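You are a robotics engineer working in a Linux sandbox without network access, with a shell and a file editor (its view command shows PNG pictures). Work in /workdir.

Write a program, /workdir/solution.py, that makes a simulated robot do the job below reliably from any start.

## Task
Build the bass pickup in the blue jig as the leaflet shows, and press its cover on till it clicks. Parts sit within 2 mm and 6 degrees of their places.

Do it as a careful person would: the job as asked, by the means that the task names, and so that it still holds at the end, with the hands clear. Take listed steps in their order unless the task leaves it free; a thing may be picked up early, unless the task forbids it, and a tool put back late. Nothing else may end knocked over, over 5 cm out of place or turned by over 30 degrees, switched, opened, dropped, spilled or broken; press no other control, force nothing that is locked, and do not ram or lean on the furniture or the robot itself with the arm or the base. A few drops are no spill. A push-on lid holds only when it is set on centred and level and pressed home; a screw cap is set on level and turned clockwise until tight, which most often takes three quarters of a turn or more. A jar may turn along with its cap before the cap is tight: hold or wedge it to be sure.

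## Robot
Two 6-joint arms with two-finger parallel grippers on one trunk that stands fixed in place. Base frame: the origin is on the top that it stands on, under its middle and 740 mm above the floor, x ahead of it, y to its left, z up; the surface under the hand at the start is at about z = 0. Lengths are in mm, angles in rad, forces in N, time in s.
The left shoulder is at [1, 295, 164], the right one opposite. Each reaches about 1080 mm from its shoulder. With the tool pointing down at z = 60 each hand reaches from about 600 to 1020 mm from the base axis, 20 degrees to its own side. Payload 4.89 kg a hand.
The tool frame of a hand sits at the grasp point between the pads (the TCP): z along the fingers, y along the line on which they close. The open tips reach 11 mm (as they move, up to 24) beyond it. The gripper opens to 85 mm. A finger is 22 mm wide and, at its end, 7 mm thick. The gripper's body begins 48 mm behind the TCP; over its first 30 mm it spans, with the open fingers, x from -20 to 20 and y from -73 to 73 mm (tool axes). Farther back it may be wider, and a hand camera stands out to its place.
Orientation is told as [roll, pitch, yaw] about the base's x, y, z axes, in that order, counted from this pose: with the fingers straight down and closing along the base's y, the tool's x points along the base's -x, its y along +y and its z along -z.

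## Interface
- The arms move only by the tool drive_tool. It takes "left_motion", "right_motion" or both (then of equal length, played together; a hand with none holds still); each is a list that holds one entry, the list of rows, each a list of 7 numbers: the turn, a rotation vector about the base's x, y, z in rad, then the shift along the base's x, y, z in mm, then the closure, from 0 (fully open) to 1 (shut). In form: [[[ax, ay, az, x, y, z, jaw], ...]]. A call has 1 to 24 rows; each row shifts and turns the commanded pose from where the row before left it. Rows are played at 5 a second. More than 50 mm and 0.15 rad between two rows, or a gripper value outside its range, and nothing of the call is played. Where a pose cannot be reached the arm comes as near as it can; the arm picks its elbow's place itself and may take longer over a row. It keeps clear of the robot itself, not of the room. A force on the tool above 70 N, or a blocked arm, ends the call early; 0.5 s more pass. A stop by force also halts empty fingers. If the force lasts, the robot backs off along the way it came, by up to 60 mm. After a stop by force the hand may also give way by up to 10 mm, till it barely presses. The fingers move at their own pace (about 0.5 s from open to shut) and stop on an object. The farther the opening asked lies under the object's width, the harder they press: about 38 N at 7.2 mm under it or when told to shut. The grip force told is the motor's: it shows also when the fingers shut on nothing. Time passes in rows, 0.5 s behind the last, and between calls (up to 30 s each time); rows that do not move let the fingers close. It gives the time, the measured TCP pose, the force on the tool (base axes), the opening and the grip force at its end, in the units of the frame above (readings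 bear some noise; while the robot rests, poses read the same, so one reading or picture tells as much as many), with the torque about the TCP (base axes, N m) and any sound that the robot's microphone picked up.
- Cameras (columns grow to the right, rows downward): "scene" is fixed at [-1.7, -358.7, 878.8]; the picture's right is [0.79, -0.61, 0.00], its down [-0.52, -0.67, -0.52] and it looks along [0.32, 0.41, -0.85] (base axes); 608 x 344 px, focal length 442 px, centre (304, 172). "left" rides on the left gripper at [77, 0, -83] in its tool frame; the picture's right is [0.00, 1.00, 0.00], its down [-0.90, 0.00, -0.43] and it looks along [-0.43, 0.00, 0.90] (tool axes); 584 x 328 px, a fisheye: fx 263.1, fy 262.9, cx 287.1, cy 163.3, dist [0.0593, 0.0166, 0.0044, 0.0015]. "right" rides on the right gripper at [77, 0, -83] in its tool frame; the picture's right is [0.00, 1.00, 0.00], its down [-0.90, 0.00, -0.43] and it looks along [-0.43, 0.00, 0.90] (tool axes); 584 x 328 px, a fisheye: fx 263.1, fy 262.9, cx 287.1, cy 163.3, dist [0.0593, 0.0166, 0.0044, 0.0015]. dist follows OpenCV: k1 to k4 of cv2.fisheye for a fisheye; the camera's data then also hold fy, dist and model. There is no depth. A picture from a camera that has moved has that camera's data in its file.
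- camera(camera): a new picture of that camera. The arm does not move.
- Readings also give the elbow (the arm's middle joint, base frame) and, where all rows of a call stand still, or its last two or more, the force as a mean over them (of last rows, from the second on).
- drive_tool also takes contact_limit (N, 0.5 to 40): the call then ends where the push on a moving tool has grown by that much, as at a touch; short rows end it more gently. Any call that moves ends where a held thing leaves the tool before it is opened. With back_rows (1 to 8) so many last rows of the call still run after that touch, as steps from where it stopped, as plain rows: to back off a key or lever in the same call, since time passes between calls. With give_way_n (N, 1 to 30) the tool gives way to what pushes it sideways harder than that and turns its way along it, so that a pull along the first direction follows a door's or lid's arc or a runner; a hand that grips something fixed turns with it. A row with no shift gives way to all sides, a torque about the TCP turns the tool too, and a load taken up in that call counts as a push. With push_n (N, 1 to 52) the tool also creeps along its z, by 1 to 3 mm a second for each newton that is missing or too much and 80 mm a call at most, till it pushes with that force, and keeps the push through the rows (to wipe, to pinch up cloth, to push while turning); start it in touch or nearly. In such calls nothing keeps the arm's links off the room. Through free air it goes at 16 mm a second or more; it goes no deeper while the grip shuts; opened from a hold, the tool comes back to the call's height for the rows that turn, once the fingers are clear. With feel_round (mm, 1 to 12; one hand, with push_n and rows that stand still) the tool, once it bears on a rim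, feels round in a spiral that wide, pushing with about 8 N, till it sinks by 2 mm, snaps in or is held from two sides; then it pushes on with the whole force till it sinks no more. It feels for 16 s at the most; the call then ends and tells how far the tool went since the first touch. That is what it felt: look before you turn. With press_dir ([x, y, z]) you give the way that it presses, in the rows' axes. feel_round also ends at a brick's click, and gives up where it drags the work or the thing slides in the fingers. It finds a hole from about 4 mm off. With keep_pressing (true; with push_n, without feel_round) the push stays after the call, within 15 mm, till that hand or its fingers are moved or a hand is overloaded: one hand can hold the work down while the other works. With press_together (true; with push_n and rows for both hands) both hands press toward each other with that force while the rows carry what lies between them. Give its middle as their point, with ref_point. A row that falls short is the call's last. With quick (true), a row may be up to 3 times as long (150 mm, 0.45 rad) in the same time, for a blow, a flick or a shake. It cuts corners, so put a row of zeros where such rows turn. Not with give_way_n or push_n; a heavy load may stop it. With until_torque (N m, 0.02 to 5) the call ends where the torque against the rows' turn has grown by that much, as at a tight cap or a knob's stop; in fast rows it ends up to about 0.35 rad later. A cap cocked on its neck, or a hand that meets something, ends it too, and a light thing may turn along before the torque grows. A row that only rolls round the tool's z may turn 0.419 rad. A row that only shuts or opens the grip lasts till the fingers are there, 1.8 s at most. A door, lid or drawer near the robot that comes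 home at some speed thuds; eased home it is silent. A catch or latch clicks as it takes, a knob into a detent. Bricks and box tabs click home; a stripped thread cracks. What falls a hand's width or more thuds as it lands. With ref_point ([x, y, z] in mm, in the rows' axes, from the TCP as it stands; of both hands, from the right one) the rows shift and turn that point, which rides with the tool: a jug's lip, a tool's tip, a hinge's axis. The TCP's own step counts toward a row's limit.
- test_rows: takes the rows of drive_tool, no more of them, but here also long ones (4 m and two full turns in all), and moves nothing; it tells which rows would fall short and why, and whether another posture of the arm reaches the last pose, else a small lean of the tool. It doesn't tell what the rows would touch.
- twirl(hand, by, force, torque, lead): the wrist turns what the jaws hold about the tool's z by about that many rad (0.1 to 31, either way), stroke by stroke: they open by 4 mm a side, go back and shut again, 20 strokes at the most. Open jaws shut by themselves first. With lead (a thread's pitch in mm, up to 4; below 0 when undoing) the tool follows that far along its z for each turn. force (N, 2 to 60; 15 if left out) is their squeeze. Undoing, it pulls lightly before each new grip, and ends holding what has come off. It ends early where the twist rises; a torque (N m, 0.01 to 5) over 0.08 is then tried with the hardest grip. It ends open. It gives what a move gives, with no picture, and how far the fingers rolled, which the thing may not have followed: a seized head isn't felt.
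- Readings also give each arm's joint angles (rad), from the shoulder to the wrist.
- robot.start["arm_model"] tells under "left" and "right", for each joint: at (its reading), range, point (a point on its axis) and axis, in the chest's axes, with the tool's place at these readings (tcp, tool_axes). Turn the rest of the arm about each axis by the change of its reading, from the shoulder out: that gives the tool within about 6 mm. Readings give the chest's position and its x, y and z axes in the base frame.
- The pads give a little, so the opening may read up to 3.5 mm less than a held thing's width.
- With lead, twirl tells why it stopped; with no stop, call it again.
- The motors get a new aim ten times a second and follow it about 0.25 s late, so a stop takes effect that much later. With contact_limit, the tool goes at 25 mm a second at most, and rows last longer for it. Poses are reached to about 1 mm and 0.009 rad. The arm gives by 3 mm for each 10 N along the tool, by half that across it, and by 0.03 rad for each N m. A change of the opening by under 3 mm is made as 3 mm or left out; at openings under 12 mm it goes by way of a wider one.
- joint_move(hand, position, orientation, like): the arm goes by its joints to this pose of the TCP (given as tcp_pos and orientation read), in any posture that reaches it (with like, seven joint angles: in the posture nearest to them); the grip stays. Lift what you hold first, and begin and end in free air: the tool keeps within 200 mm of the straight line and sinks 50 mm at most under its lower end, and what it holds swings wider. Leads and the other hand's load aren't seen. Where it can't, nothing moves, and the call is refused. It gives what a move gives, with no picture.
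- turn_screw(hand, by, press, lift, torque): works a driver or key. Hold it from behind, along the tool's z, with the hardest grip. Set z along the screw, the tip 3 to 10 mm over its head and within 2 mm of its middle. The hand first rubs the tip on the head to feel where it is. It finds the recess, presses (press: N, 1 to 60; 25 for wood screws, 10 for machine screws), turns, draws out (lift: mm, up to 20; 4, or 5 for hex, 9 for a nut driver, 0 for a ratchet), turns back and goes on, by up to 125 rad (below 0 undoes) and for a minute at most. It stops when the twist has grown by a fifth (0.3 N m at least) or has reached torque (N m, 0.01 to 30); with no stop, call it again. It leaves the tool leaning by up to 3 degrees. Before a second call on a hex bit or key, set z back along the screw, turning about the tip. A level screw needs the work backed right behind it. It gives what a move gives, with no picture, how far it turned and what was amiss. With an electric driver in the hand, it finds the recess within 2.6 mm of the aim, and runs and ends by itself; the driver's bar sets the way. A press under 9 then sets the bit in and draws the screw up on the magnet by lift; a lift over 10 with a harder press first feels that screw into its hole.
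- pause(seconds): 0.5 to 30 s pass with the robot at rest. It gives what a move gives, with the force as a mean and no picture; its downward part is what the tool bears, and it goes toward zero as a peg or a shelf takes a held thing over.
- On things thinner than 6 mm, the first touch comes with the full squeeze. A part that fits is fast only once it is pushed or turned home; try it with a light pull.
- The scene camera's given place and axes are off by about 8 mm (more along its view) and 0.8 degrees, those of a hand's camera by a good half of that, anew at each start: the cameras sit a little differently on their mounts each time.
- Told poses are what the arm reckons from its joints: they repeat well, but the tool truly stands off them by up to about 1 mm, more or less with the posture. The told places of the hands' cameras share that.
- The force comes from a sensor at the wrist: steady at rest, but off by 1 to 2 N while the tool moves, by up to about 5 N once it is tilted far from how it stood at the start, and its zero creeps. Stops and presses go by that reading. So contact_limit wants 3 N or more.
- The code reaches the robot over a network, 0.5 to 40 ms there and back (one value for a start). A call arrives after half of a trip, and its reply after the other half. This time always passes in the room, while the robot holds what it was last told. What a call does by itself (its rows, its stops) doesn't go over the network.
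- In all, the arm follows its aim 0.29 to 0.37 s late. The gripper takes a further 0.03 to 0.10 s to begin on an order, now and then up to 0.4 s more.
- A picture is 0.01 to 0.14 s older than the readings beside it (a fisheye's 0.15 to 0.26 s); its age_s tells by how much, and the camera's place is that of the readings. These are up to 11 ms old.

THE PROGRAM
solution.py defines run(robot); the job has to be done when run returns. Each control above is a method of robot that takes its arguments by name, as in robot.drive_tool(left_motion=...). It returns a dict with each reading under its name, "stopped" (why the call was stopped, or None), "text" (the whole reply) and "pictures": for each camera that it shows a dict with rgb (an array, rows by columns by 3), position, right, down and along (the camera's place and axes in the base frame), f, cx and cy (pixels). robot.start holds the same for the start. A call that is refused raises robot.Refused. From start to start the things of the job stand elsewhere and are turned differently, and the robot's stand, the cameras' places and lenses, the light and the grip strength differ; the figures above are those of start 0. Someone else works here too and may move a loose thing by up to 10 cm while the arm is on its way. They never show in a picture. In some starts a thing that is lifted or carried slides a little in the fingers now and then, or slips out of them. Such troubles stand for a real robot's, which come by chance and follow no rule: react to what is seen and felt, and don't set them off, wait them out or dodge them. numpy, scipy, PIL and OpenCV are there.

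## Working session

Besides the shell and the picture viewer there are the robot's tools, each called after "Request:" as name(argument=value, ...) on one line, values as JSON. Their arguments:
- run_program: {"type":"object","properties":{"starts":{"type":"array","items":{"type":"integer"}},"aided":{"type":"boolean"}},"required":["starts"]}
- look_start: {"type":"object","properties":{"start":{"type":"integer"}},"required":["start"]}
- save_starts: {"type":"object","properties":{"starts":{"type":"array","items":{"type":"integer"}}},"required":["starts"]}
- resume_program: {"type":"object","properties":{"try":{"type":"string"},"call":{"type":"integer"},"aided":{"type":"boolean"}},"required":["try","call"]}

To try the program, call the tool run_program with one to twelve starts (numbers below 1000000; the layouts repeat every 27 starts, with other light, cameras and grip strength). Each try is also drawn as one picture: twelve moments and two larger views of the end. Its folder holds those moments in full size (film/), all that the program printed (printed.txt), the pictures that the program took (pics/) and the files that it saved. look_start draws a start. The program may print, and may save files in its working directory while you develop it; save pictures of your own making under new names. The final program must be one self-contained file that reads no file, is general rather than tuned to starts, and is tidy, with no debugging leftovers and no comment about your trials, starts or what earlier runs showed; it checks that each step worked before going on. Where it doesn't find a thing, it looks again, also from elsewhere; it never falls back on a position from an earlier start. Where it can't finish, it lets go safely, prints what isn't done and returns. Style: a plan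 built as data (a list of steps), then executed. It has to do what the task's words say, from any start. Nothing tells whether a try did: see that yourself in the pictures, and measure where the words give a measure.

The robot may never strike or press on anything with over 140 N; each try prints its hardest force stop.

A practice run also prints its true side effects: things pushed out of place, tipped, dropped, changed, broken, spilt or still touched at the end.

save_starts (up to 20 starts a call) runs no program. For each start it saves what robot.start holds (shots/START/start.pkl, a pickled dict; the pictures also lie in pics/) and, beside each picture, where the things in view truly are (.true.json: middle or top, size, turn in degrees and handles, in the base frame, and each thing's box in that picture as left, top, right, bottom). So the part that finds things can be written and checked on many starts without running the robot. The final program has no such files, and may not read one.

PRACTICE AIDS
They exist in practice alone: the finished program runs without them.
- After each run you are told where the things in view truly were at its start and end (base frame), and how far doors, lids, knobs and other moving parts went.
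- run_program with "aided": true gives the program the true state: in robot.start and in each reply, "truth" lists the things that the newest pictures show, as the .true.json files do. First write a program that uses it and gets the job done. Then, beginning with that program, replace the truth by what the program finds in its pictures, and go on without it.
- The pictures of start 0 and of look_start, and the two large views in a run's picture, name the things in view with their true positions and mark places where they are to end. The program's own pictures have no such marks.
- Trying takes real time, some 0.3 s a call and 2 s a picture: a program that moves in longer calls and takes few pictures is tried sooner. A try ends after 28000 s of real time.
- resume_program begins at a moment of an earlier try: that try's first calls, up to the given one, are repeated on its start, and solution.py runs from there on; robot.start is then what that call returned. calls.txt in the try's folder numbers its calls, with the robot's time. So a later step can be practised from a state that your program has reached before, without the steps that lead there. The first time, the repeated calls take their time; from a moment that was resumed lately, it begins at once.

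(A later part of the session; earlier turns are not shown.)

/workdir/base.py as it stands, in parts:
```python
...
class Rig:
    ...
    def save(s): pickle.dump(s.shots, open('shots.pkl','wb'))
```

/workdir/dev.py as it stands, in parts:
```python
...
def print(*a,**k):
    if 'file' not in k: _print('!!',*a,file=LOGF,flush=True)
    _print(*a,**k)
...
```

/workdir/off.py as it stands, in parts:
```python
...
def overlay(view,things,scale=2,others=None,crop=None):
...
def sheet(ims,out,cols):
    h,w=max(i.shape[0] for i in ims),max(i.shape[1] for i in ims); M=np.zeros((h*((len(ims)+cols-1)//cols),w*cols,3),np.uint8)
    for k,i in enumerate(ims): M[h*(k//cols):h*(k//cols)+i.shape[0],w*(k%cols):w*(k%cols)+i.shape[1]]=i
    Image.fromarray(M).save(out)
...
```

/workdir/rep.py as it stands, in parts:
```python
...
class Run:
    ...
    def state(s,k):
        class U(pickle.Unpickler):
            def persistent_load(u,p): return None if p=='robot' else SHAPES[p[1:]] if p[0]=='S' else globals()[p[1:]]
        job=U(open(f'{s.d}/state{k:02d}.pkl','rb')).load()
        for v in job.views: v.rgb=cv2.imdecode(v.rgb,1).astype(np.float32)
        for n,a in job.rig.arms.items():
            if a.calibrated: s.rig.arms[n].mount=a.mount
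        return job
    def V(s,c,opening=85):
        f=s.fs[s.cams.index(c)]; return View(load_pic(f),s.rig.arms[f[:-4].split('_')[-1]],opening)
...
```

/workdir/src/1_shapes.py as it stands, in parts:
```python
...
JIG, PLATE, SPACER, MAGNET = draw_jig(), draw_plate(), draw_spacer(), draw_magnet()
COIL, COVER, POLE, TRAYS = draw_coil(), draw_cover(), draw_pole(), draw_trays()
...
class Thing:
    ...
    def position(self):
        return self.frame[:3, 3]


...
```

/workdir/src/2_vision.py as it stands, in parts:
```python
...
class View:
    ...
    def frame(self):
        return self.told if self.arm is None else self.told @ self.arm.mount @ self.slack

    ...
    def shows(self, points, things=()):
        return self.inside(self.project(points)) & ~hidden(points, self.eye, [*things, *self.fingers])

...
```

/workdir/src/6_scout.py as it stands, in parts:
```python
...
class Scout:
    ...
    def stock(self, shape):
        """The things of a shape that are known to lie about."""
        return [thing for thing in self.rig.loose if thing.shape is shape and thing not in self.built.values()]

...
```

View /workdir/runs/018_start105/film.png

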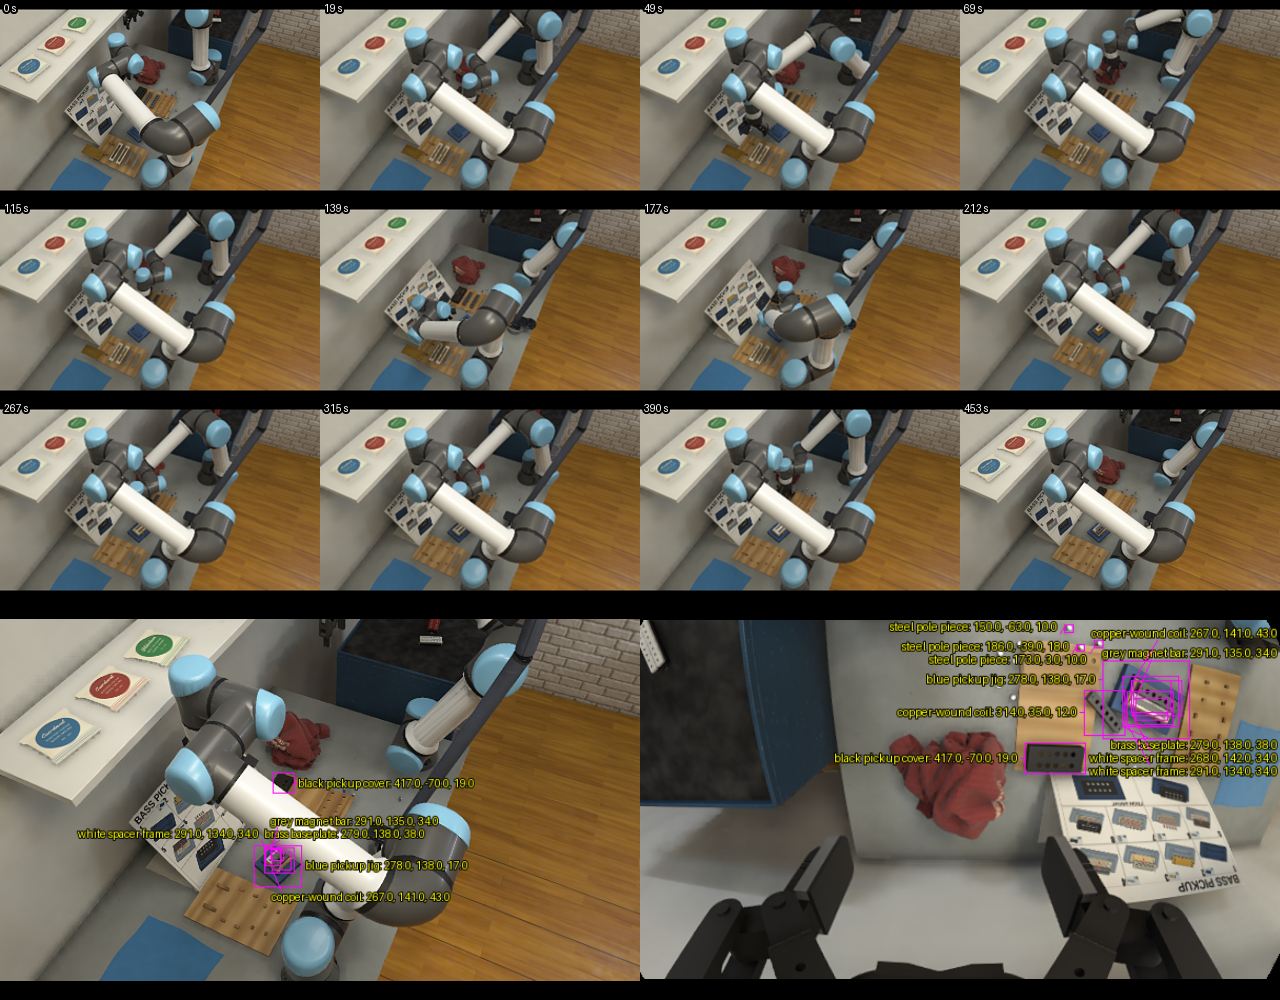

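```bash
cd /workdir && sed -n '/^== 0/,/^== 1 /p' runs/018_start101/log.txt | cut -c1-200 | tail -n 42; echo; sed -n '/^== 1 /,/^== 2 /p' runs/018_start91/log.txt | cut -c1-200 | tail -n 22;  echo; sed -n '/^== 0/,/^== 1 /p' runs/018_start99/log.txt | cut -c1-200 | grep -v "w 8[45]" | head -n 24; grep -h feel_top runs/018*/log.txt | tr '\n' ' '
```

```text
   #81 l n10 d [-43.68   6.2    3.61]  -> [249.   51.9 107. ] [   -5   401 -2599] F [ 0.4 -0.1 -1.2] w 85.3  
   #84 l n24 d [96.09 86.11 -6.76]  -> [345.4 138.5  99.8] [ -2 494 630] F [-1.2 -0.8  2.1] w 85.3  
   #85 l n4 d [ 8.01  7.18 -0.56]  -> [353.8 145.3  98.6] [  2 503 900] F [-0.8 -0.7  1.3] w 85.3  
   #88 l n13 d [-60.47 -18.18   3.69]  -> [293.6 126.5 102. ] [  -1   96 1897] F [0.4 0.2 0.1] w 85.3  
   #91 l n23 d [183.07 292.96 -21.59]  -> [475.2 420.6  81.2] [-204   14 -687] F [-0.7  0.  -0.3] w 40.0  
 grasp left at [503.87 377.33   6.97  11.71  -0.79 140.63] cost 6.7 [470.13 412.82  36.79 -11.71   0.79 -39.37] 27.6 39.6 True
 confirm #92 baseplate True [502.85 376.21   7.29  11.71  -0.73 140.36] 0.99
   #93 l n1 d [ -3.3   -4.23 -19.42]  -> [472.3 416.5  61.5] [-206   14 -688] F [0.  0.1 1. ] w 40.0  
   #94 l n5 d [ -2.37  -2.94 -17.61] co=5 -> [469.7 413.2  44.5] [-204   14 -696] F [ 0.  -0.2  1.3] w 40.0  
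   #95 l n6 d [-0.81 -1.12 -7.03] co=4.0 -> [469.3 412.5  37.1] [-204   14 -696] F [0.1 0.3 1.2] w 40.0  
   #96 l n1 d [0. 0. 0.]  -> [469.4 412.6  37.2] [-204   14 -695] F [0.2 0.3 1.4] w 28.0  
   #97 l n3 d [0. 0. 8.]  -> [468.7 412.6  45.3] [-204   15 -696] F [-0.3 -0.1 -1.1] w 28.0  
   #98 l n3 d [ 0.  0. 32.]  -> [468.6 412.6  76.8] [-204   15 -696] F [-0.3 -0.1 -1. ] w 28.0  
   #100 l n19 d [-248.72 -313.92    7.48]  -> [220.7  99.3  84.7] [ -2   7 820] F [-0.6  0.3 -0.9] w 28.0  
   #102 l n3 d [ 9.  9. 18.]  -> [229.2 108.  102.7] [  0   0 821] F [ 0.   0.1 -1.6] w 28.0  
 slide? [0.77 0.77] [ 49.04  -0.09 -29.92   0.03   0.06   0.01] taken [ 49.41   0.   -29.94   0.    -0.11   0.  ]
 sight #103 grip [ 49.19  -0.05 -29.97   0.01  -0.13   0.01] ag 0.42 jig [307.49  85.4   -0.02  -0.    -0.01  46.74] 0.88 off seat [12.   73.11 44.55  0.01 -0.15  0.26]
   #104 l n6 d [ 44.44 -58.16 -26.07]  -> [273.9  50.1  77.1] [  0   0 821] F [ 0.1  0.9 -1.5] w 28.0  
   #105 l n4 d [-0.04 -0.13 -6.27] co=6 -> [273.8  50.1  71.1] [  0   0 821] F [-1.1  0.8 -0.7] w 28.0  
   #107 l n3 d [ 9.  9. 18.]  -> [282.9  58.8  89.3] [  0   0 821] F [-0.1 -0.2 -1.8] w 28.0  
 slide? [0.71 0.77] [ 47.96  -0.06 -30.86   0.01   2.32   0.03] taken [ 49.41   0.   -29.94   0.    -0.11   0.  ]
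 sight #108 grip [ 49.13  -0.02 -29.96   0.    -0.12   0.01] ag 0.35 jig [307.33  85.71   0.02   0.    -0.    46.81] 0.91 off seat [12.84 -0.32 30.83 -0.03 -0.15  0.2 ]
   #109 l n12 d [ -9.09  -8.83 -20.37]  -> [273.8  50.8  68.4] [  0   2 812] F [-0.4  0.1 -1.2] w 28.0  
   #110 l n4 d [-0.02 -0.25 -1.48] co=4.0 -> [273.3  50.8  67.1] [  0   2 812] F [-0.4  0.  -1.4] w 28.0  
   #111 l n13 d [ 0.13 -0.25 -4.54] co=5 -> [273.6  50.5  62.3] [  0  -2 811] F [ 0.5  0.4 -0.5] w 28.0  
   #112 l n6 d [ 0.    0.   -4.95] co=5 -> [273.5  50.2  58. ] [  0  -2 811] F [-0.9  0.3  2. ] w 28.0  
 insert True (0, 0) err [ 0.02  0.33 -0.48] [-0.   -0.24 -0.33] lowest 0.0
   #113 l n2 d [0. 0. 0.]  -> [273.5  50.4  56.8] [  0  -2 820] F [-0.3  0.5  0.5] w 36.0  
   #114 l n4 d [ 0.  0. 12.]  -> [273.5  50.5  69. ] [  0  -2 820] F [-0.4  0.1 -0.4] w 36.0  
   #115 l n1 d [ 0.  0. 18.]  -> [273.4  50.4  87.4] [  0  -2 820] F [ 0.1 -0.1  0.2] w 36.0  
   #116 l n4 d [33.79 35.39  0.  ]  -> [306.6  85.6  87.4] [  0  -2 820] F [-0.7  0.7  0.1] w 0.0  
   #117 l n6 d [  0.22   0.03 -22.68] co=5 -> [306.9  85.6  64.3] [  2  -1 812] F [-0.2  0.7  0.2] w 0.0  
   #118 l n11 d [  0.     0.   -13.91] co=10 -> [306.8  85.3  57.6] [  2  -1 812] F [-0.2  0.6  1.4] w 0.0 STOP 
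   #119 l n24 d [ 1.25 -0.72  0.  ] pu=4 -> [308.1  84.5  57.5] [  2   0 810] F [-2.  -0.9  3.8] w 0.0  
   #120 l n6 d [ 0.    0.   -6.88] co=10 -> [308.1  84.5  57.5] [  1  -2 811] F [-0.1  0.4  1.5] w 0.0 STOP 
   #121 l n24 d [-2.64 -1.22  0.  ] pu=4 -> [306.5  84.   54.2] [  1  -2 811] F [-1.6  2.3  6.5] w 0.0  
   #122 l n4 d [ 0.    0.   -3.58] co=10 -> [306.6  84.   54.1] [  1  -2 811] F [-3.1  3.1 14.6] w 0.0  
   #123 l n3 d [ 0.  0. 26.]  -> [306.1  83.7  75. ] [  1  -2 811] F [-0.1 -0.1 -0.3] w 0.0  
 tamp True [ 2.98  2.88 -0.52]
   #124 l n3 d [ 0.  0. 20.]  -> [305.8  83.9  95.1] [  0  -2 811] F [-0.7  0.7 -0.2] w 84.8  
 seat #125 True [-0.54 -0.55  0.   -0.   -0.   -0.05] 0.96
== 1 far spacer after call 125 t=198.8 cpu=34

   #97 r n7 d [ 47.8  199.6  -14.66]  -> [297.3 340.1  86. ] [  -2   -2 1571] F [ 0.  -0.8  0.2] w 36.5  
 grasp right at [296.73 340.25  14.61   0.04  -0.03  90.02] cost 0.8 [296.75 340.24  40.83   0.04  -0.03  90.02] 24.0 36.0 True
 confirm #98 spacer True [296.61 340.29  14.55   0.04   0.02  89.99] 0.96
   #99 r n1 d [ -0.23   0.13 -20.11]  -> [297.  340.3  65.3] [   0    0 1571] F [ 0.  -1.3 -0.2] w 36.5  
   #100 r n5 d [ -0.1   -0.   -17.86] co=5 -> [296.9 340.6  47.4] [   0    0 1571] F [ 0.2 -0.7 -0.4] w 36.5  
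   #101 r n6 d [-0.07 -0.09 -6.89] co=4.0 -> [296.9 340.3  40.9] [   0    2 1571] F [-0.6  0.5  0.3] w 36.5  
   #102 r n1 d [0. 0. 0.]  -> [296.9 340.3  41. ] [   0    0 1571] F [-0.6  0.3  0.8] w 24.0  
   #103 r n3 d [0. 0. 8.]  -> [296.8 340.5  48.5] [   0    0 1571] F [-0.2 -0.9 -0.2] w 24.0  
   #104 r n3 d [ 0.  0. 32.]  -> [296.8 340.1  81.1] [   0    0 1571] F [ 0.4 -0.2 -0.3] w 24.0  
   #106 r n9 d [ -57.5  -206.4    16.29]  -> [239.9 133.9  97.2] [   0    5 2208] F [ 0.  -0.2 -0.4] w 24.0  
 sight #107 grip [  0.02   0.19 -26.44  -0.01  -0.     0.01] ag 0.97 jig [249.39 140.98  -0.01   0.     0.   126.43] 0.89 off seat [-0.22 -0.39 40.57 -0.05  0.28 -0.05]
   #108 r n1 d [ 0.17  0.18 -7.84]  -> [239.9 134.1  89.2] [   0    5 2208] F [ 0.  -0.5  0.3] w 15.1 stopped in row 1 (right hand): the held thing left the tool; the commanded pose is now the measure
!! far spacer: the spacer slipped out of the fingers
   #109 r n3 d [ 0.  0. 25.]  -> [240.  133.8 113.9] [   0    3 2208] F [ 0.6 -0.7  0.5] w 15.1  
   #110 r n3 d [-0.45 -0.05  0.  ]  -> [240.  133.8 113.9] [   0    3 2208] F [ 0.5 -1.   0.1] w 10.1  
   #111 r n10 d [ -0.15   0.05 -42.96] co=5 -> [239.5 134.   70.8] [   0    3 2208] F [-0.1  0.3  0.9] w 10.1  
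   #112 r n11 d [  0.     0.   -13.91] co=10 -> [239.7 133.5  61.3] [   0    3 2206] F [-0.1 -0.2  0.9] w 10.1 STOP 
   #113 r n3 d [ 0.  0. 26.]  -> [239.4 133.5  86.8] [   0    3 2208] F [ 0.2  0.3 -0.4] w 10.1  
 tamp True [0.21]
   #114 r n3 d [ 0.  0. 20.]  -> [239.6 133.6 107.1] [  -2    3 2208] F [-0.1  0.1  0.8] w 85.2  
 seat #115 True [-0.59  0.03 -0.    0.   -0.   -0.04] 0.86
== 2 near spacer after call 115 t=163.5 cpu=33

== 0 baseplate after call 79 t=123.4 cpu=34
   #103 l n18 d [105.03 251.19 -20.51]  -> [402.1 427.6  81.2] [   2   -2 -220] F [ 0.  -0.9  0.8] w 39.9  
 grasp left at [449.53 416.79   7.29  -0.26   0.13 167.21] cost 7.0 [401.65 427.52  36.95   0.26  -0.13 -12.79] 27.6 39.6 True
 confirm #104 baseplate True [449.9  416.12   7.33  -0.26   0.16 167.5 ] 0.94
   #105 l n1 d [  0.18  -0.89 -19.76]  -> [402.5 427.1  61.5] [   2   -2 -218] F [-0.6  0.6  1.1] w 39.9  
   #106 l n5 d [ -0.12  -0.1  -17.86] co=5 -> [402.1 426.7  43.5] [   2   -2 -218] F [0.4 0.5 1.7] w 39.9  
   #107 l n6 d [-0.03 -0.01 -6.86] co=4.0 -> [402.4 427.1  36.3] [   2   -2 -218] F [ 0.4 -0.5  1.4] w 39.9  
   #108 l n1 d [0. 0. 0.]  -> [402.3 427.1  36.5] [   7   -2 -218] F [-0.1  0.2  1.8] w 27.9  
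   #109 l n3 d [0. 0. 8.]  -> [402.9 426.8  44.6] [  10   -4 -220] F [ 0.7  0.6 -0.7] w 27.9  
   #110 l n3 d [ 0.  0. 32.]  -> [402.  427.   76.6] [  10   -5 -220] F [ 0.   0.3 -1. ] w 27.9  
   #112 l n16 d [ -19.88 -243.02    7.17]  -> [383.2 396.9 130.2] [   9   -3 -384] F [0.5 0.  0.7] w 20.4 stopped in row 4 (left hand): the held thing left the tool; the commanded pose is now the meas
!! baseplate: the baseplate slipped out of the fingers
   #113 l n3 d [ 0.  0. 25.]  -> [382.8 396.8 155.3] [   9   -7 -384] F [ 0.  -0.3  1.1] w 20.4  
 search baseplate [428.62 378.83 101.09] missing 0 [array([432.  , 419.41,   8.22,   0.34,   0.05, 167.91])]
   #125 l n20 d [ 69.31 104.34 -15.13]  -> [480.3 408.7  83.1] [  -5   -3 -213] F [-0.1 -0.3  1.1] w 39.6  
 grasp left at [432.   419.41   8.22   0.34   0.05 167.91] cost 6.7 [479.93 409.32  38.04  -0.34  -0.05 -12.09] 27.6 39.6 True
 confirm #126 baseplate True [432.12 419.47   8.19   0.33   0.06 167.95] 0.99
   #127 l n1 d [  0.     0.23 -20.04]  -> [479.3 408.7  62.8] [  -5   -4 -214] F [0.  0.7 0.9] w 39.6  
   #128 l n5 d [  0.22   0.15 -17.94] co=5 -> [480.6 408.8  44.8] [  -5   -4 -214] F [-0.6 -0.1  0.8] w 39.6  
   #129 l n6 d [-0.17  0.15 -6.94] co=4.0 -> [480.3 408.7  37.7] [  -6    3 -208] F [-0.3  0.3  1.3] w 39.6  
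   #130 l n1 d [0. 0. 0.]  -> [480.4 408.8  37.8] [  -7    2 -208] F [-0.2 -0.2  1.5] w 27.9  
   #131 l n3 d [0. 0. 8.]  -> [480.5 408.7  45.8] [  -7    0 -208] F [ 0.2 -0.4 -1.1] w 27.9  
   #132 l n3 d [ 0.  0. 32.]  -> [480.5 408.5  78. ] [  -5    3 -208] F [-0.1  0.5 -0.3] w 27.9  
   #134 l n14 d [ -98.17 -323.2     6.15]  -> [381.7  85.   83.9] [   -5     0 -1573] F [-0.4  0.9 -0.8] w 27.9  
 feel_top 0.45  feel_top 0.42  feel_top 0.29  feel_top 0.19  feel_top -0.18  feel_top 0.16  feel_top 0.35  feel_top 0.92 
```

```bash
cd /workdir && python - <<'EOF'
from PIL import Image
import glob
fs=sorted(glob.glob('runs/018_start101/o10[38]_sight.jpg'))+sorted(glob.glob('runs/018_start91/o5[34]*_sight.jpg'))[-2:]
print(fs)
M=Image.new('RGB',(1752,984))
for k,f in enumerate(fs): M.paste(Image.open(f).resize((876,492)),(876*(k%2),492*(k//2)))
M.save('v/a.png')
EOF
sed -n '/^== 17/,$p' runs/018_start91/log.txt | cut -c1-200 | tail -n 24
```

```text
['runs/018_start101/o103_sight.jpg', 'runs/018_start101/o108_sight.jpg', 'runs/018_start91/o534_sight.jpg']
 sight #529 grip [ -0.45   0.25 -30.88   0.01  -0.08   0.01] ag 0.73 jig [248.63 141.38  -0.13   0.01  -0.02 126.29] 0.86 off seat [  0.76 -71.64  46.9   -0.26  -0.29  -0.05]
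   #530 r n5 d [-57.47 -42.65  -7.86]  -> [248.9 142.2 100.4] [   2    4 2205] F [-0.7 -0.3 -0.6] w 56.9  
   #531 r n8 d [  0.05  -0.12 -26.7 ] co=6 -> [249.  142.1  73.1] [   3    4 2205] F [-1.  -0.4 -0.6] w 56.4  
   #533 r n3 d [ 9.  9. 18.]  -> [256.8 149.9  92.1] [  12    6 2208] F [-4.  -5.5  3. ] w 56.4  
 slide? [0.18 0.84] [ -0.67   0.27 -34.46  -0.02   0.    -0.04] taken [ -0.67   0.27 -34.46  -0.02   0.    -0.04]
 sight #534 grip [ -0.67   0.27 -34.46  -0.02   0.    -0.04] ag 0.84 jig [248.58 141.55  -0.03  -0.     0.   126.31] 0.61 off seat [  1.13 -10.48  27.55   0.72   0.35   0.07]
   #535 r n11 d [ -9.11  -8.75 -16.12]  -> [249.9 142.1  75.8] [  -1   -1 2206] F [-1.4 -0.1  0.6] w 56.4  
   #536 r n5 d [-0.29  0.01 -1.61] co=4.0 -> [248.3 142.2  73.1] [  -1   -1 2206] F [-0.7 -0.4 -0.2] w 56.4  
   #537 r n12 d [ 0.19 -0.02 -4.25] co=5 -> [248.4 142.4  70.6] [   0    7 2206] F [-1.3  0.1  1.1] w 56.4 STOP 
   #538 r n3 d [0. 0. 0.] pu=7 fe=3.5 pr=[0, 0, -1] -> [248.9 138.9  66.8] [ -10  -21 2206] F [-0.1  1.1  0.2] w 56.4 stopped in row 3 (right hand): it sank and bears again, or is held from two sides;
   #539 r n5 d [ 0.    0.   -3.17] co=5 -> [249.1 139.1  66.5] [  -5  -19 2206] F [-0.5  0.6  1. ] w 56.4 STOP 
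   #540 r n4 d [ 0.    0.   -2.87] co=8 -> [249.2 139.2  66.3] [  -4  -17 2206] F [-1.6 -0.4  7.3] w 56.4  
   #541 r n2 d [0. 0. 0.] co=11 -> [249.2 139.3  66.3] [  -4  -17 2206] F [-1.3 -0.3  7.5] w 56.4  
 insert True (0, 0) err [-2.43  1.48  1.67] [-0.25 -0.97 -0.05] lowest 0.0
   #542 r n12 d [  0.   0. -16.] co=36.0 -> [248.9 140.3  57.5] [  -9  -23 2206] F [-3.3 -2.  24.5] w 56.4  ['heard: snap']
   #543 r n5 d [0.   0.   7.12]  -> [248.9 140.3  57.5] [  -9  -23 2206] F [-1.2  1.8  8.9] w 56.4  
   #544 r n2 d [0. 0. 0.]  -> [248.9 140.3  57.5] [  -9  -23 2206] F [-1.  -0.5  0.4] w 64.8  
   #545 r n3 d [ 0.06 -0.28 12.  ]  -> [248.9 138.6  66.4] [  -9  -23 2206] F [-1.3 -0.6  0.2] w 64.8  
   #546 r n1 d [ 0.  0. 18.]  -> [248.6 138.3  84.1] [  -9  -23 2206] F [-0.6 -0.1 -0.1] w 64.8  
   #547 r n3 d [ 0.  0. 20.]  -> [248.8 138.9 104. ] [  -9  -23 2206] F [-1.3 -0.2  0.1] w 84.7  
 seat #548 True [ 0.26  0.39  0.   -0.   -0.   -0.04] 0.86
!! The pickup is built and its cover is on.
   #550 r n23 d [  65.97 -423.68  395.38]  -> [ 314.1 -284.9  499.2] [ 3 -1 -5] F [-1.1 -0.8 -0.5] w 84.7  
END calls 550 cpu 68 MB 358
```

View /workdir/v/a.png

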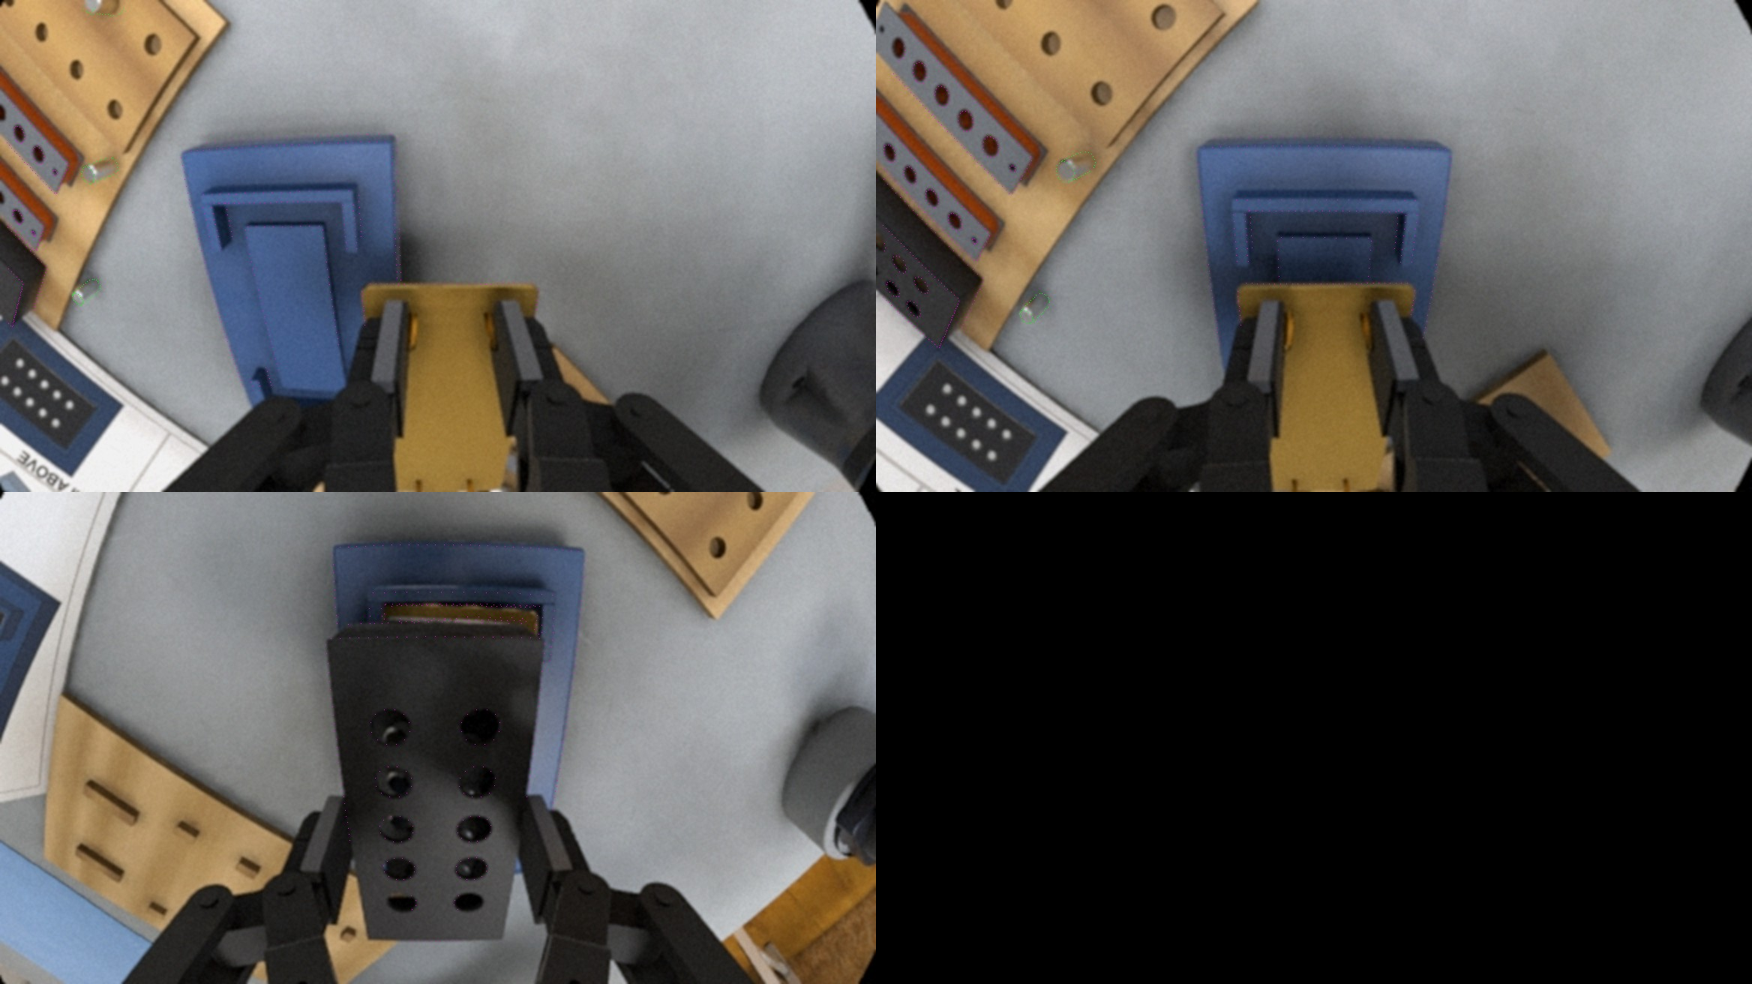

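```bash
cd /workdir && sed -n '/^== 4/,$p' runs/016_start64/log.txt | cut -c1-170 | grep -v "^   #"; cat > t52.py <<'EOF'
from rep import *
R=Run('016_start64'); job=R.state(4); cs=[c for c in R.cams if c>225]; print(cs)
m=job.stock(MAGNET)[0]
sheet([R.V(c).rgb.astype(np.uint8) for c in cs[-3:]]+[Run('018_start105').V(c).rgb.astype(np.uint8) for c in (261,264,267)],'v/a.png',3)
print([c for c in Run('018_start105').cams if 255<c<290])
EOF
python t52.py
```

```text
== 4 near magnet after call 177 t=245.6 cpu=43
 grasp right at [257.6  340.01  15.04  -0.22  -0.5   89.78] cost 0.7 [257.5  339.77  42.44  -0.22  -0.5   89.78] 12.0 24.0 True
 confirm #180 magnet True [257.63 340.67  14.99  -0.22  -0.44  89.99] 1.0
!! near magnet: the fingers missed the magnet
   test: right hand would fall short: row 3, 4, 5 (row 3: the arm would meet the other arm; short by 16.0 mm and 0.541 rad; no clear posture reaches the last pose from he
   test: right hand would fall short: row 2, 3 (row 2: the arm would meet the other arm; short by 18.0 mm and 0.157 rad; no clear posture reaches the last pose from here)
   test: right hand would fall short: row 2 (row 2: the arm would meet the other arm; short by 26.0 mm and 0.14 rad; no clear posture reaches the last pose from here)
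   test: right hand would fall short: row 2, 3, 4 (row 2: the arm would meet the other arm; short by 8.0 mm and 0.087 rad; no clear posture reaches the last pose from her
   test: right hand would fall short: row 2, 3 (row 2: the arm would meet the other arm; short by 14.0 mm and 0.122 rad; no clear posture reaches the last pose from here)
   test: right hand would fall short: row 2, 3 (row 2: the arm would meet the other arm; short by 16.0 mm and 0.122 rad; no clear posture reaches the last pose from here)
   test: right hand would fall short: row 1 (row 1: the arm would meet the other arm; short by 86.0 mm and 0.0 rad; another posture of the arm reaches the last pose)
   test: right hand would fall short: row 1, 2 (row 1: the arm would meet the other arm; short by 14.0 mm and 0.105 rad; no clear posture reaches the last pose from here)
   test: right hand would fall short: row 1 (row 1: the arm would meet the other arm; short by 138.0 mm and 0.244 rad; no clear posture reaches the last pose from here)
   test: right hand would fall short: row 1, 2, 3 (row 1: the arm would meet the other arm; short by 15.0 mm and 0.227 rad; no clear posture reaches the last pose from he
   test: right hand would fall short: row 1, 2 (row 1: the arm would meet the other arm; short by 61.0 mm and 0.384 rad; no clear posture reaches the last pose from here)
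   test: right hand would fall short: row 1, 2 (row 1: the arm would meet the other arm; short by 74.0 mm and 0.384 rad; no clear posture reaches the last pose from here)
   test: right hand would fall short: row 1 (row 1: the arm would meet the other arm; short by 45.0 mm and 0.0 rad; no clear posture reaches the last pose from here)
   test: right hand would fall short: row 1 (row 1: the arm would meet the other arm; short by 45.0 mm and 0.0 rad; no clear posture reaches the last pose from here)
 search magnet [257.63 340.67  14.99] missing 0 [array([261.03, 198.4 ,  14.37,  -0.03,  -0.8 , 125.92])]
 grasp right at [261.03 198.4   14.37  -0.03  -0.8  125.92] NONE
 grasp right at [261.03 198.4   14.37  -0.03  -0.8  125.92] NONE
!! Stopped: there is no magnet that a hand can take
!! Not done: near magnet, far coil, near coil, far pole piece 1, far pole piece 2, far pole piece 3, far pole piece 4, far pole piece 5, near pole piece 1, near pole piec
END calls 261 cpu 206
[232, 241, 245, 249, 252, 255, 260]Traceback (most recent call last):
  File "/workdir/t52.py", line 4, in <module>
    sheet([R.V(c).rgb.astype(np.uint8) for c in cs[-3:]]+[Run('018_start105').V(c).rgb.astype(np.uint8) for c in (261,264,267)],'v/a.png',3)
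                                                          ~~~~~~~~~~~~~~~~~~~~~^^^
  File "/workdir/rep.py", line 25, in V
    f=s.fs[s.cams.index(c)]; return View(load_pic(f),s.rig.arms[f[:-4].split('_')[-1]],opening)
           ~~~~~~~~~~~~^^^
ValueError: 267 is not in list
```

```bash
cd /workdir && cat > t52.py <<'EOF'
from rep import *
R=Run('016_start64'); job=R.state(4); cs=[c for c in R.cams if c>178]; print(cs)
m=Thing(MAGNET,frame(261.03,198.4,14.37,0,0,np.radians(125.92)))
Q=Run('018_start105'); qs=[c for c in Q.cams if 255<c<270]; print(qs)
sheet([overlay(R.V(c),[m],1) for c in cs[1:]][:9]+[Q.V(c).rgb.astype(np.uint8) for c in qs],'v/a.png',3)
EOF
python t52.py; sed -n '/^== 4/,$p' runs/016_start64/log.txt | cut -c1-170 | grep -A6 confirm
```

```text
[180, 189, 192, 196, 199, 202, 205, 209, 212, 215, 218, 221, 224, 232, 241, 245, 249, 252, 255, 260]
[261, 264, 268]
 confirm #180 magnet True [257.63 340.67  14.99  -0.22  -0.44  89.99] 1.0
   #181 r n1 d [  0.68   0.82 -19.92]  -> [258.5 340.8  67.6] [  -2   -3 1565] F [ 0.   0.5 -0.2] w 23.9  
   #182 r n5 d [ -0.12  -0.02 -18.06] co=5 -> [258.4 340.3  48.9] [  -5  -12 1565] F [ 0.1  0.2 -0.1] w 23.9  
   #183 r n6 d [-0.11  0.09 -6.85] co=4.0 -> [258.2 340.2  42.6] [  -5  -12 1574] F [ 0.1  0.4 -0.1] w 23.9  
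   #184 r n1 d [0. 0. 0.]  -> [259.1 340.4  44.7] [  -9  -12 1574] F [1.  0.1 3.3] w 4.0  
   #185 r n1 d [0. 0. 0.]  -> [258.1 341.   42.4] [  -9  -12 1574] F [ 0.2  0.6 -0.1] w 23.9  
!! near magnet: the fingers missed the magnet
```

View /workdir/v/a.png

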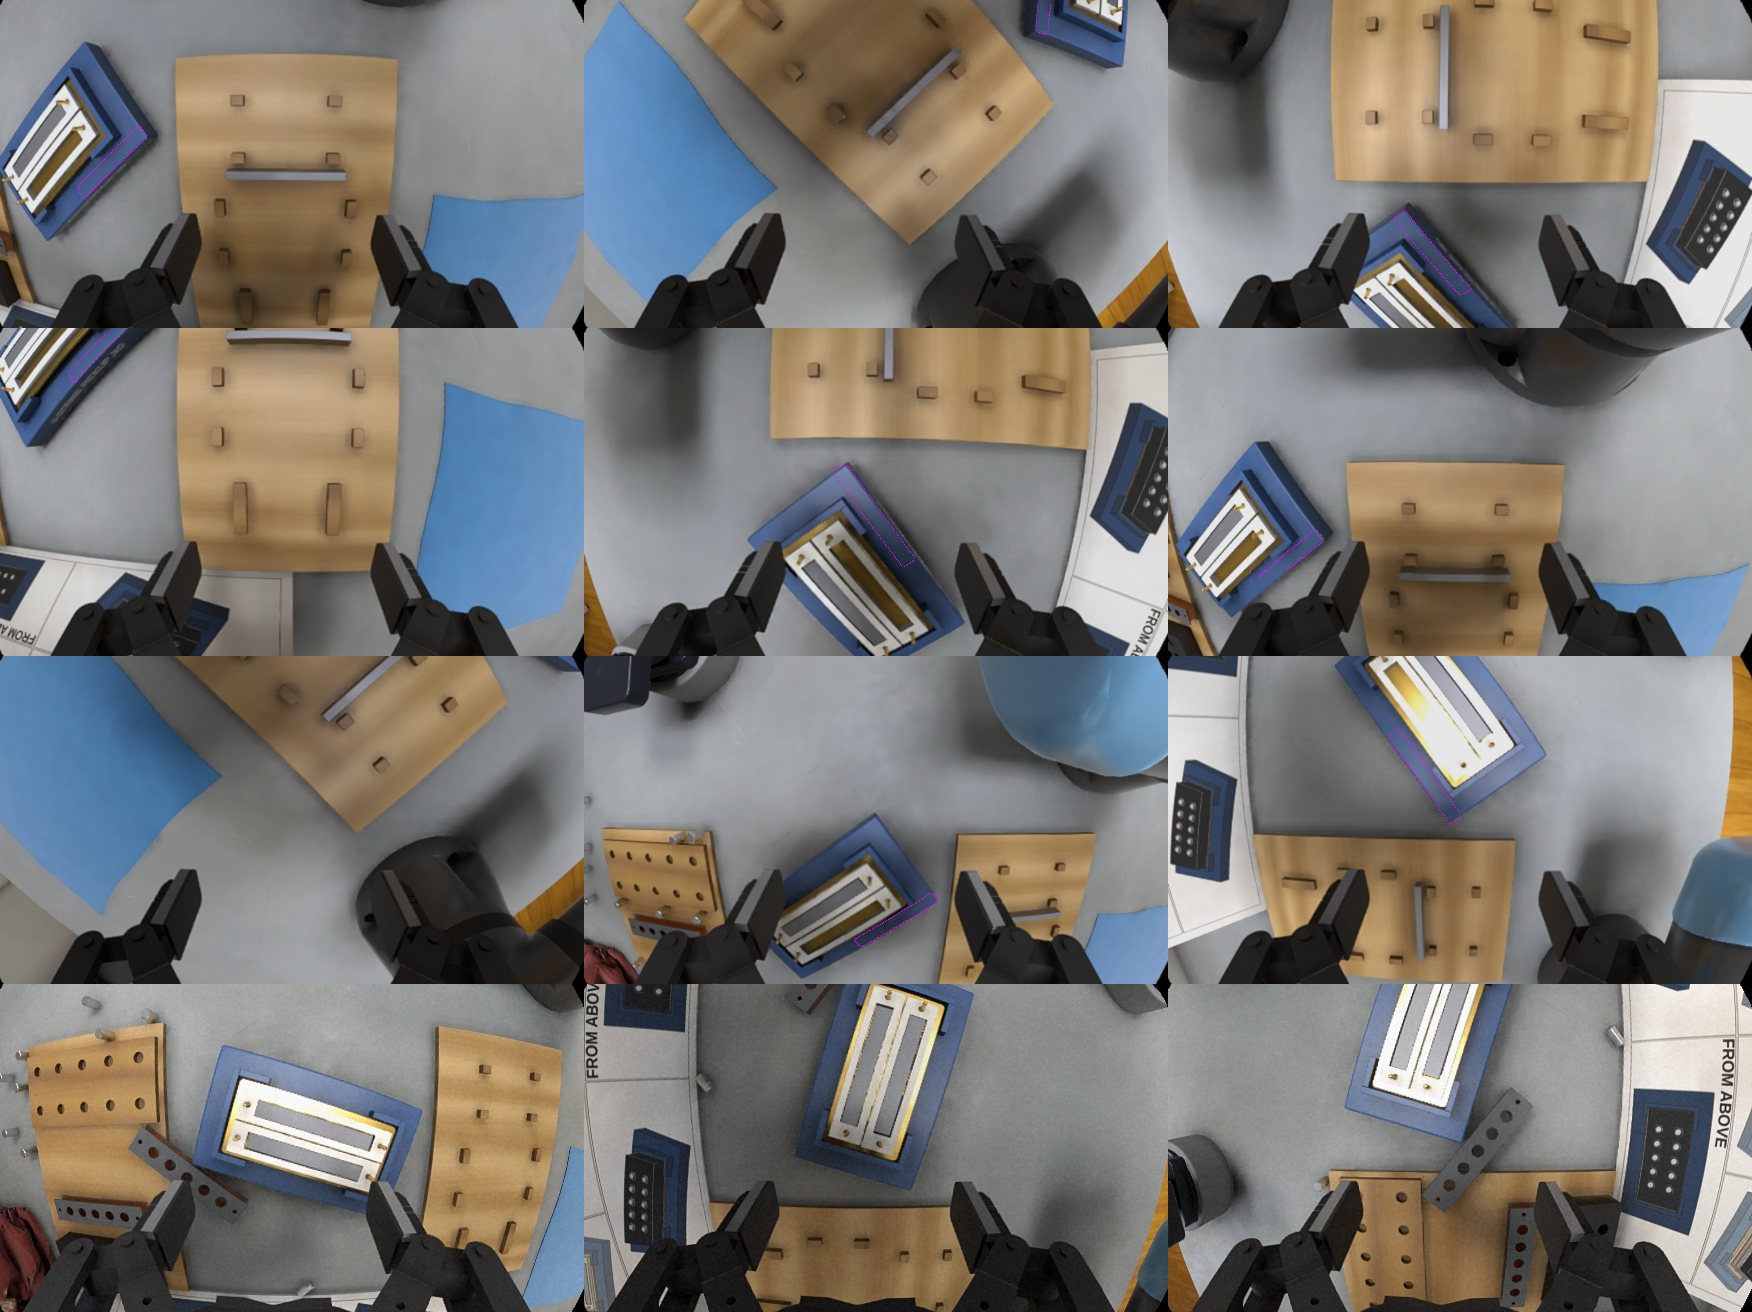

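```bash
cd /workdir && head -3 runs/018_start105/calls.txt | cut -c1-200; cat > t53.py <<'EOF'
import glob,re,os
for d in sorted(glob.glob('runs/01[2-9]_start*'))+sorted(glob.glob('runs/0[2-9]?_start*')):
    if not os.path.exists(d+'/calls.txt') or not os.path.exists(d+'/log.txt'): continue
    T={}
    for l in open(d+'/calls.txt'):
        m=re.match(r'\s*(\d+)\D+?([\d.]+) s',l) or re.match(r'\s*(\d+)\s+([\d.]+)',l)
        if m: T[int(m[1])]=float(m[2])
    lift=None; last=None; n=0; out=[]
    for l in open(d+'/log.txt'):
        m=re.match(r'\s+#(\d+) (\w) n(\d+) d \[([^\]]*)\]',l)
        if m:
            last=(int(m[1]),m[4],l[l.index('->'):].split(']')[0])
            if m[4].split()==['0.','0.','8.']: lift=int(m[1]); n+=1
        if l.startswith('!!') and 'slipped' in l: out.append(f'    {l[3:].split(":")[0]} call+{last[0]-lift} dt {T.get(last[0],0)-T.get(lift-1,0):.1f} {last[1:]}')
        if l.startswith(' slide?') and float(l.split('[')[1].split()[1].strip(']'))>float(l.split('[')[1].split()[0])+0.15: out.append('    '+l.strip()[:150])
    print(d[5:],'lifts',n); print('\n'.join(out)) if out else None
EOF
python t53.py
```

```text
1 2.7 s drive_tool
2 6.3 s drive_tool
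3 8.4 s drive_tool
012_start1 lifts 1
012_start12 lifts 5
012_start19 lifts 1
012_start7 lifts 5
013_start0 lifts 0
014_start1 lifts 1
    baseplate call+3 dt 5.2 ('-123.08 -178.47    0.33', '-> [337.2 112.2  71.8')
014_start12 lifts 28
    slide? [0.34 0.52] [  0.12   0.5  -28.04  -0.01  -1.62  -0.  ] taken [  0.12   0.5  -28.04  -0.01  -1.62  -0.  ]
014_start19 lifts 29
    slide? [0.34 0.54] [ -0.21  -0.19 -28.71  -0.02   3.16  -0.  ] taken [ -0.21  -0.19 -28.71  -0.02   3.16  -0.  ]
    slide? [0.31 0.58] [  0.58  -0.22 -28.52  -0.01  -7.14   0.  ] taken [  0.58  -0.22 -28.52  -0.01  -7.14   0.  ]
014_start7 lifts 28
    slide? [0.3  0.52] [ -2.89   0.44 -28.52   0.01   3.28   0.  ] taken [ -2.89   0.44 -28.52   0.01   3.28   0.  ]
015_start7 lifts 4
016_start57 lifts 0
016_start58 lifts 34
    near coil call+1 dt 3.0 (' 0.  0. 32.', '-> [ 404.3 -269.7   80.2')
    far pole piece 1 call+3 dt 5.2 (' 0.67 84.6  31.31', '-> [ 293.7 -120.9  103.3')
    near pole piece 4 call+3 dt 6.4 ('22.86 38.51 18.42', '-> [ 389.  -108.6   81.3')
016_start62 lifts 0
016_start64 lifts 4
016_start65 lifts 0
016_start68 lifts 20
016_start74 lifts 20
    baseplate call+3 dt 6.6 ('-182.09 -290.74    9.72', '-> [369.9 180.9 129.8')
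016_start75 lifts 21
016_start77 lifts 19
016_start78 lifts 27
    slide? [0.76 0.99] [ 19.71  -0.19 -18.02  -0.01   0.94   0.05] taken [ 19.71  -0.19 -18.02  -0.01   0.94   0.05]
017_start101 lifts 0
017_start91 lifts 0
018_start101 lifts 19
018_start105 lifts 8
    far coil call+3 dt 4.4 ('-34.61 212.37  23.56', '-> [272.1 117.3 100.4')
    far coil call+0 dt 1.2 ('0. 0. 8.', '-> [355.1 -70.6  47.6')
018_start91 lifts 18
    far spacer call+5 dt 6.0 (' 0.17  0.18 -7.84', '-> [239.9 134.1  89.2')
    slide? [0.18 0.84] [ -0.67   0.27 -34.46  -0.02   0.    -0.04] taken [ -0.67   0.27 -34.46  -0.02   0.    -0.04]
018_start99 lifts 23
    baseplate call+3 dt 4.4 (' -19.88 -243.02    7.17', '-> [383.2 396.9 130.2')
    near pole piece 5 call+1 dt 2.5 (' 0.  0. 32.', '-> [188.4  84.   63.6')
```

```bash
cd /workdir && cat > t54.py <<'EOF'
from rep import *
R=Run('018_start105'); job=R.state(5)
ims=[]
c=[t for t in job.stock(COIL)][1]
for k in R.cams[9:19]:
    v=R.V(k); 
    if v.shows(c.position[None])[0]: ims.append(overlay(v,[],4,crop=(c.position,75)))
sheet(ims[:6],'v/a.png',3)
EOF
python t54.py
```

```text
(no output)
```

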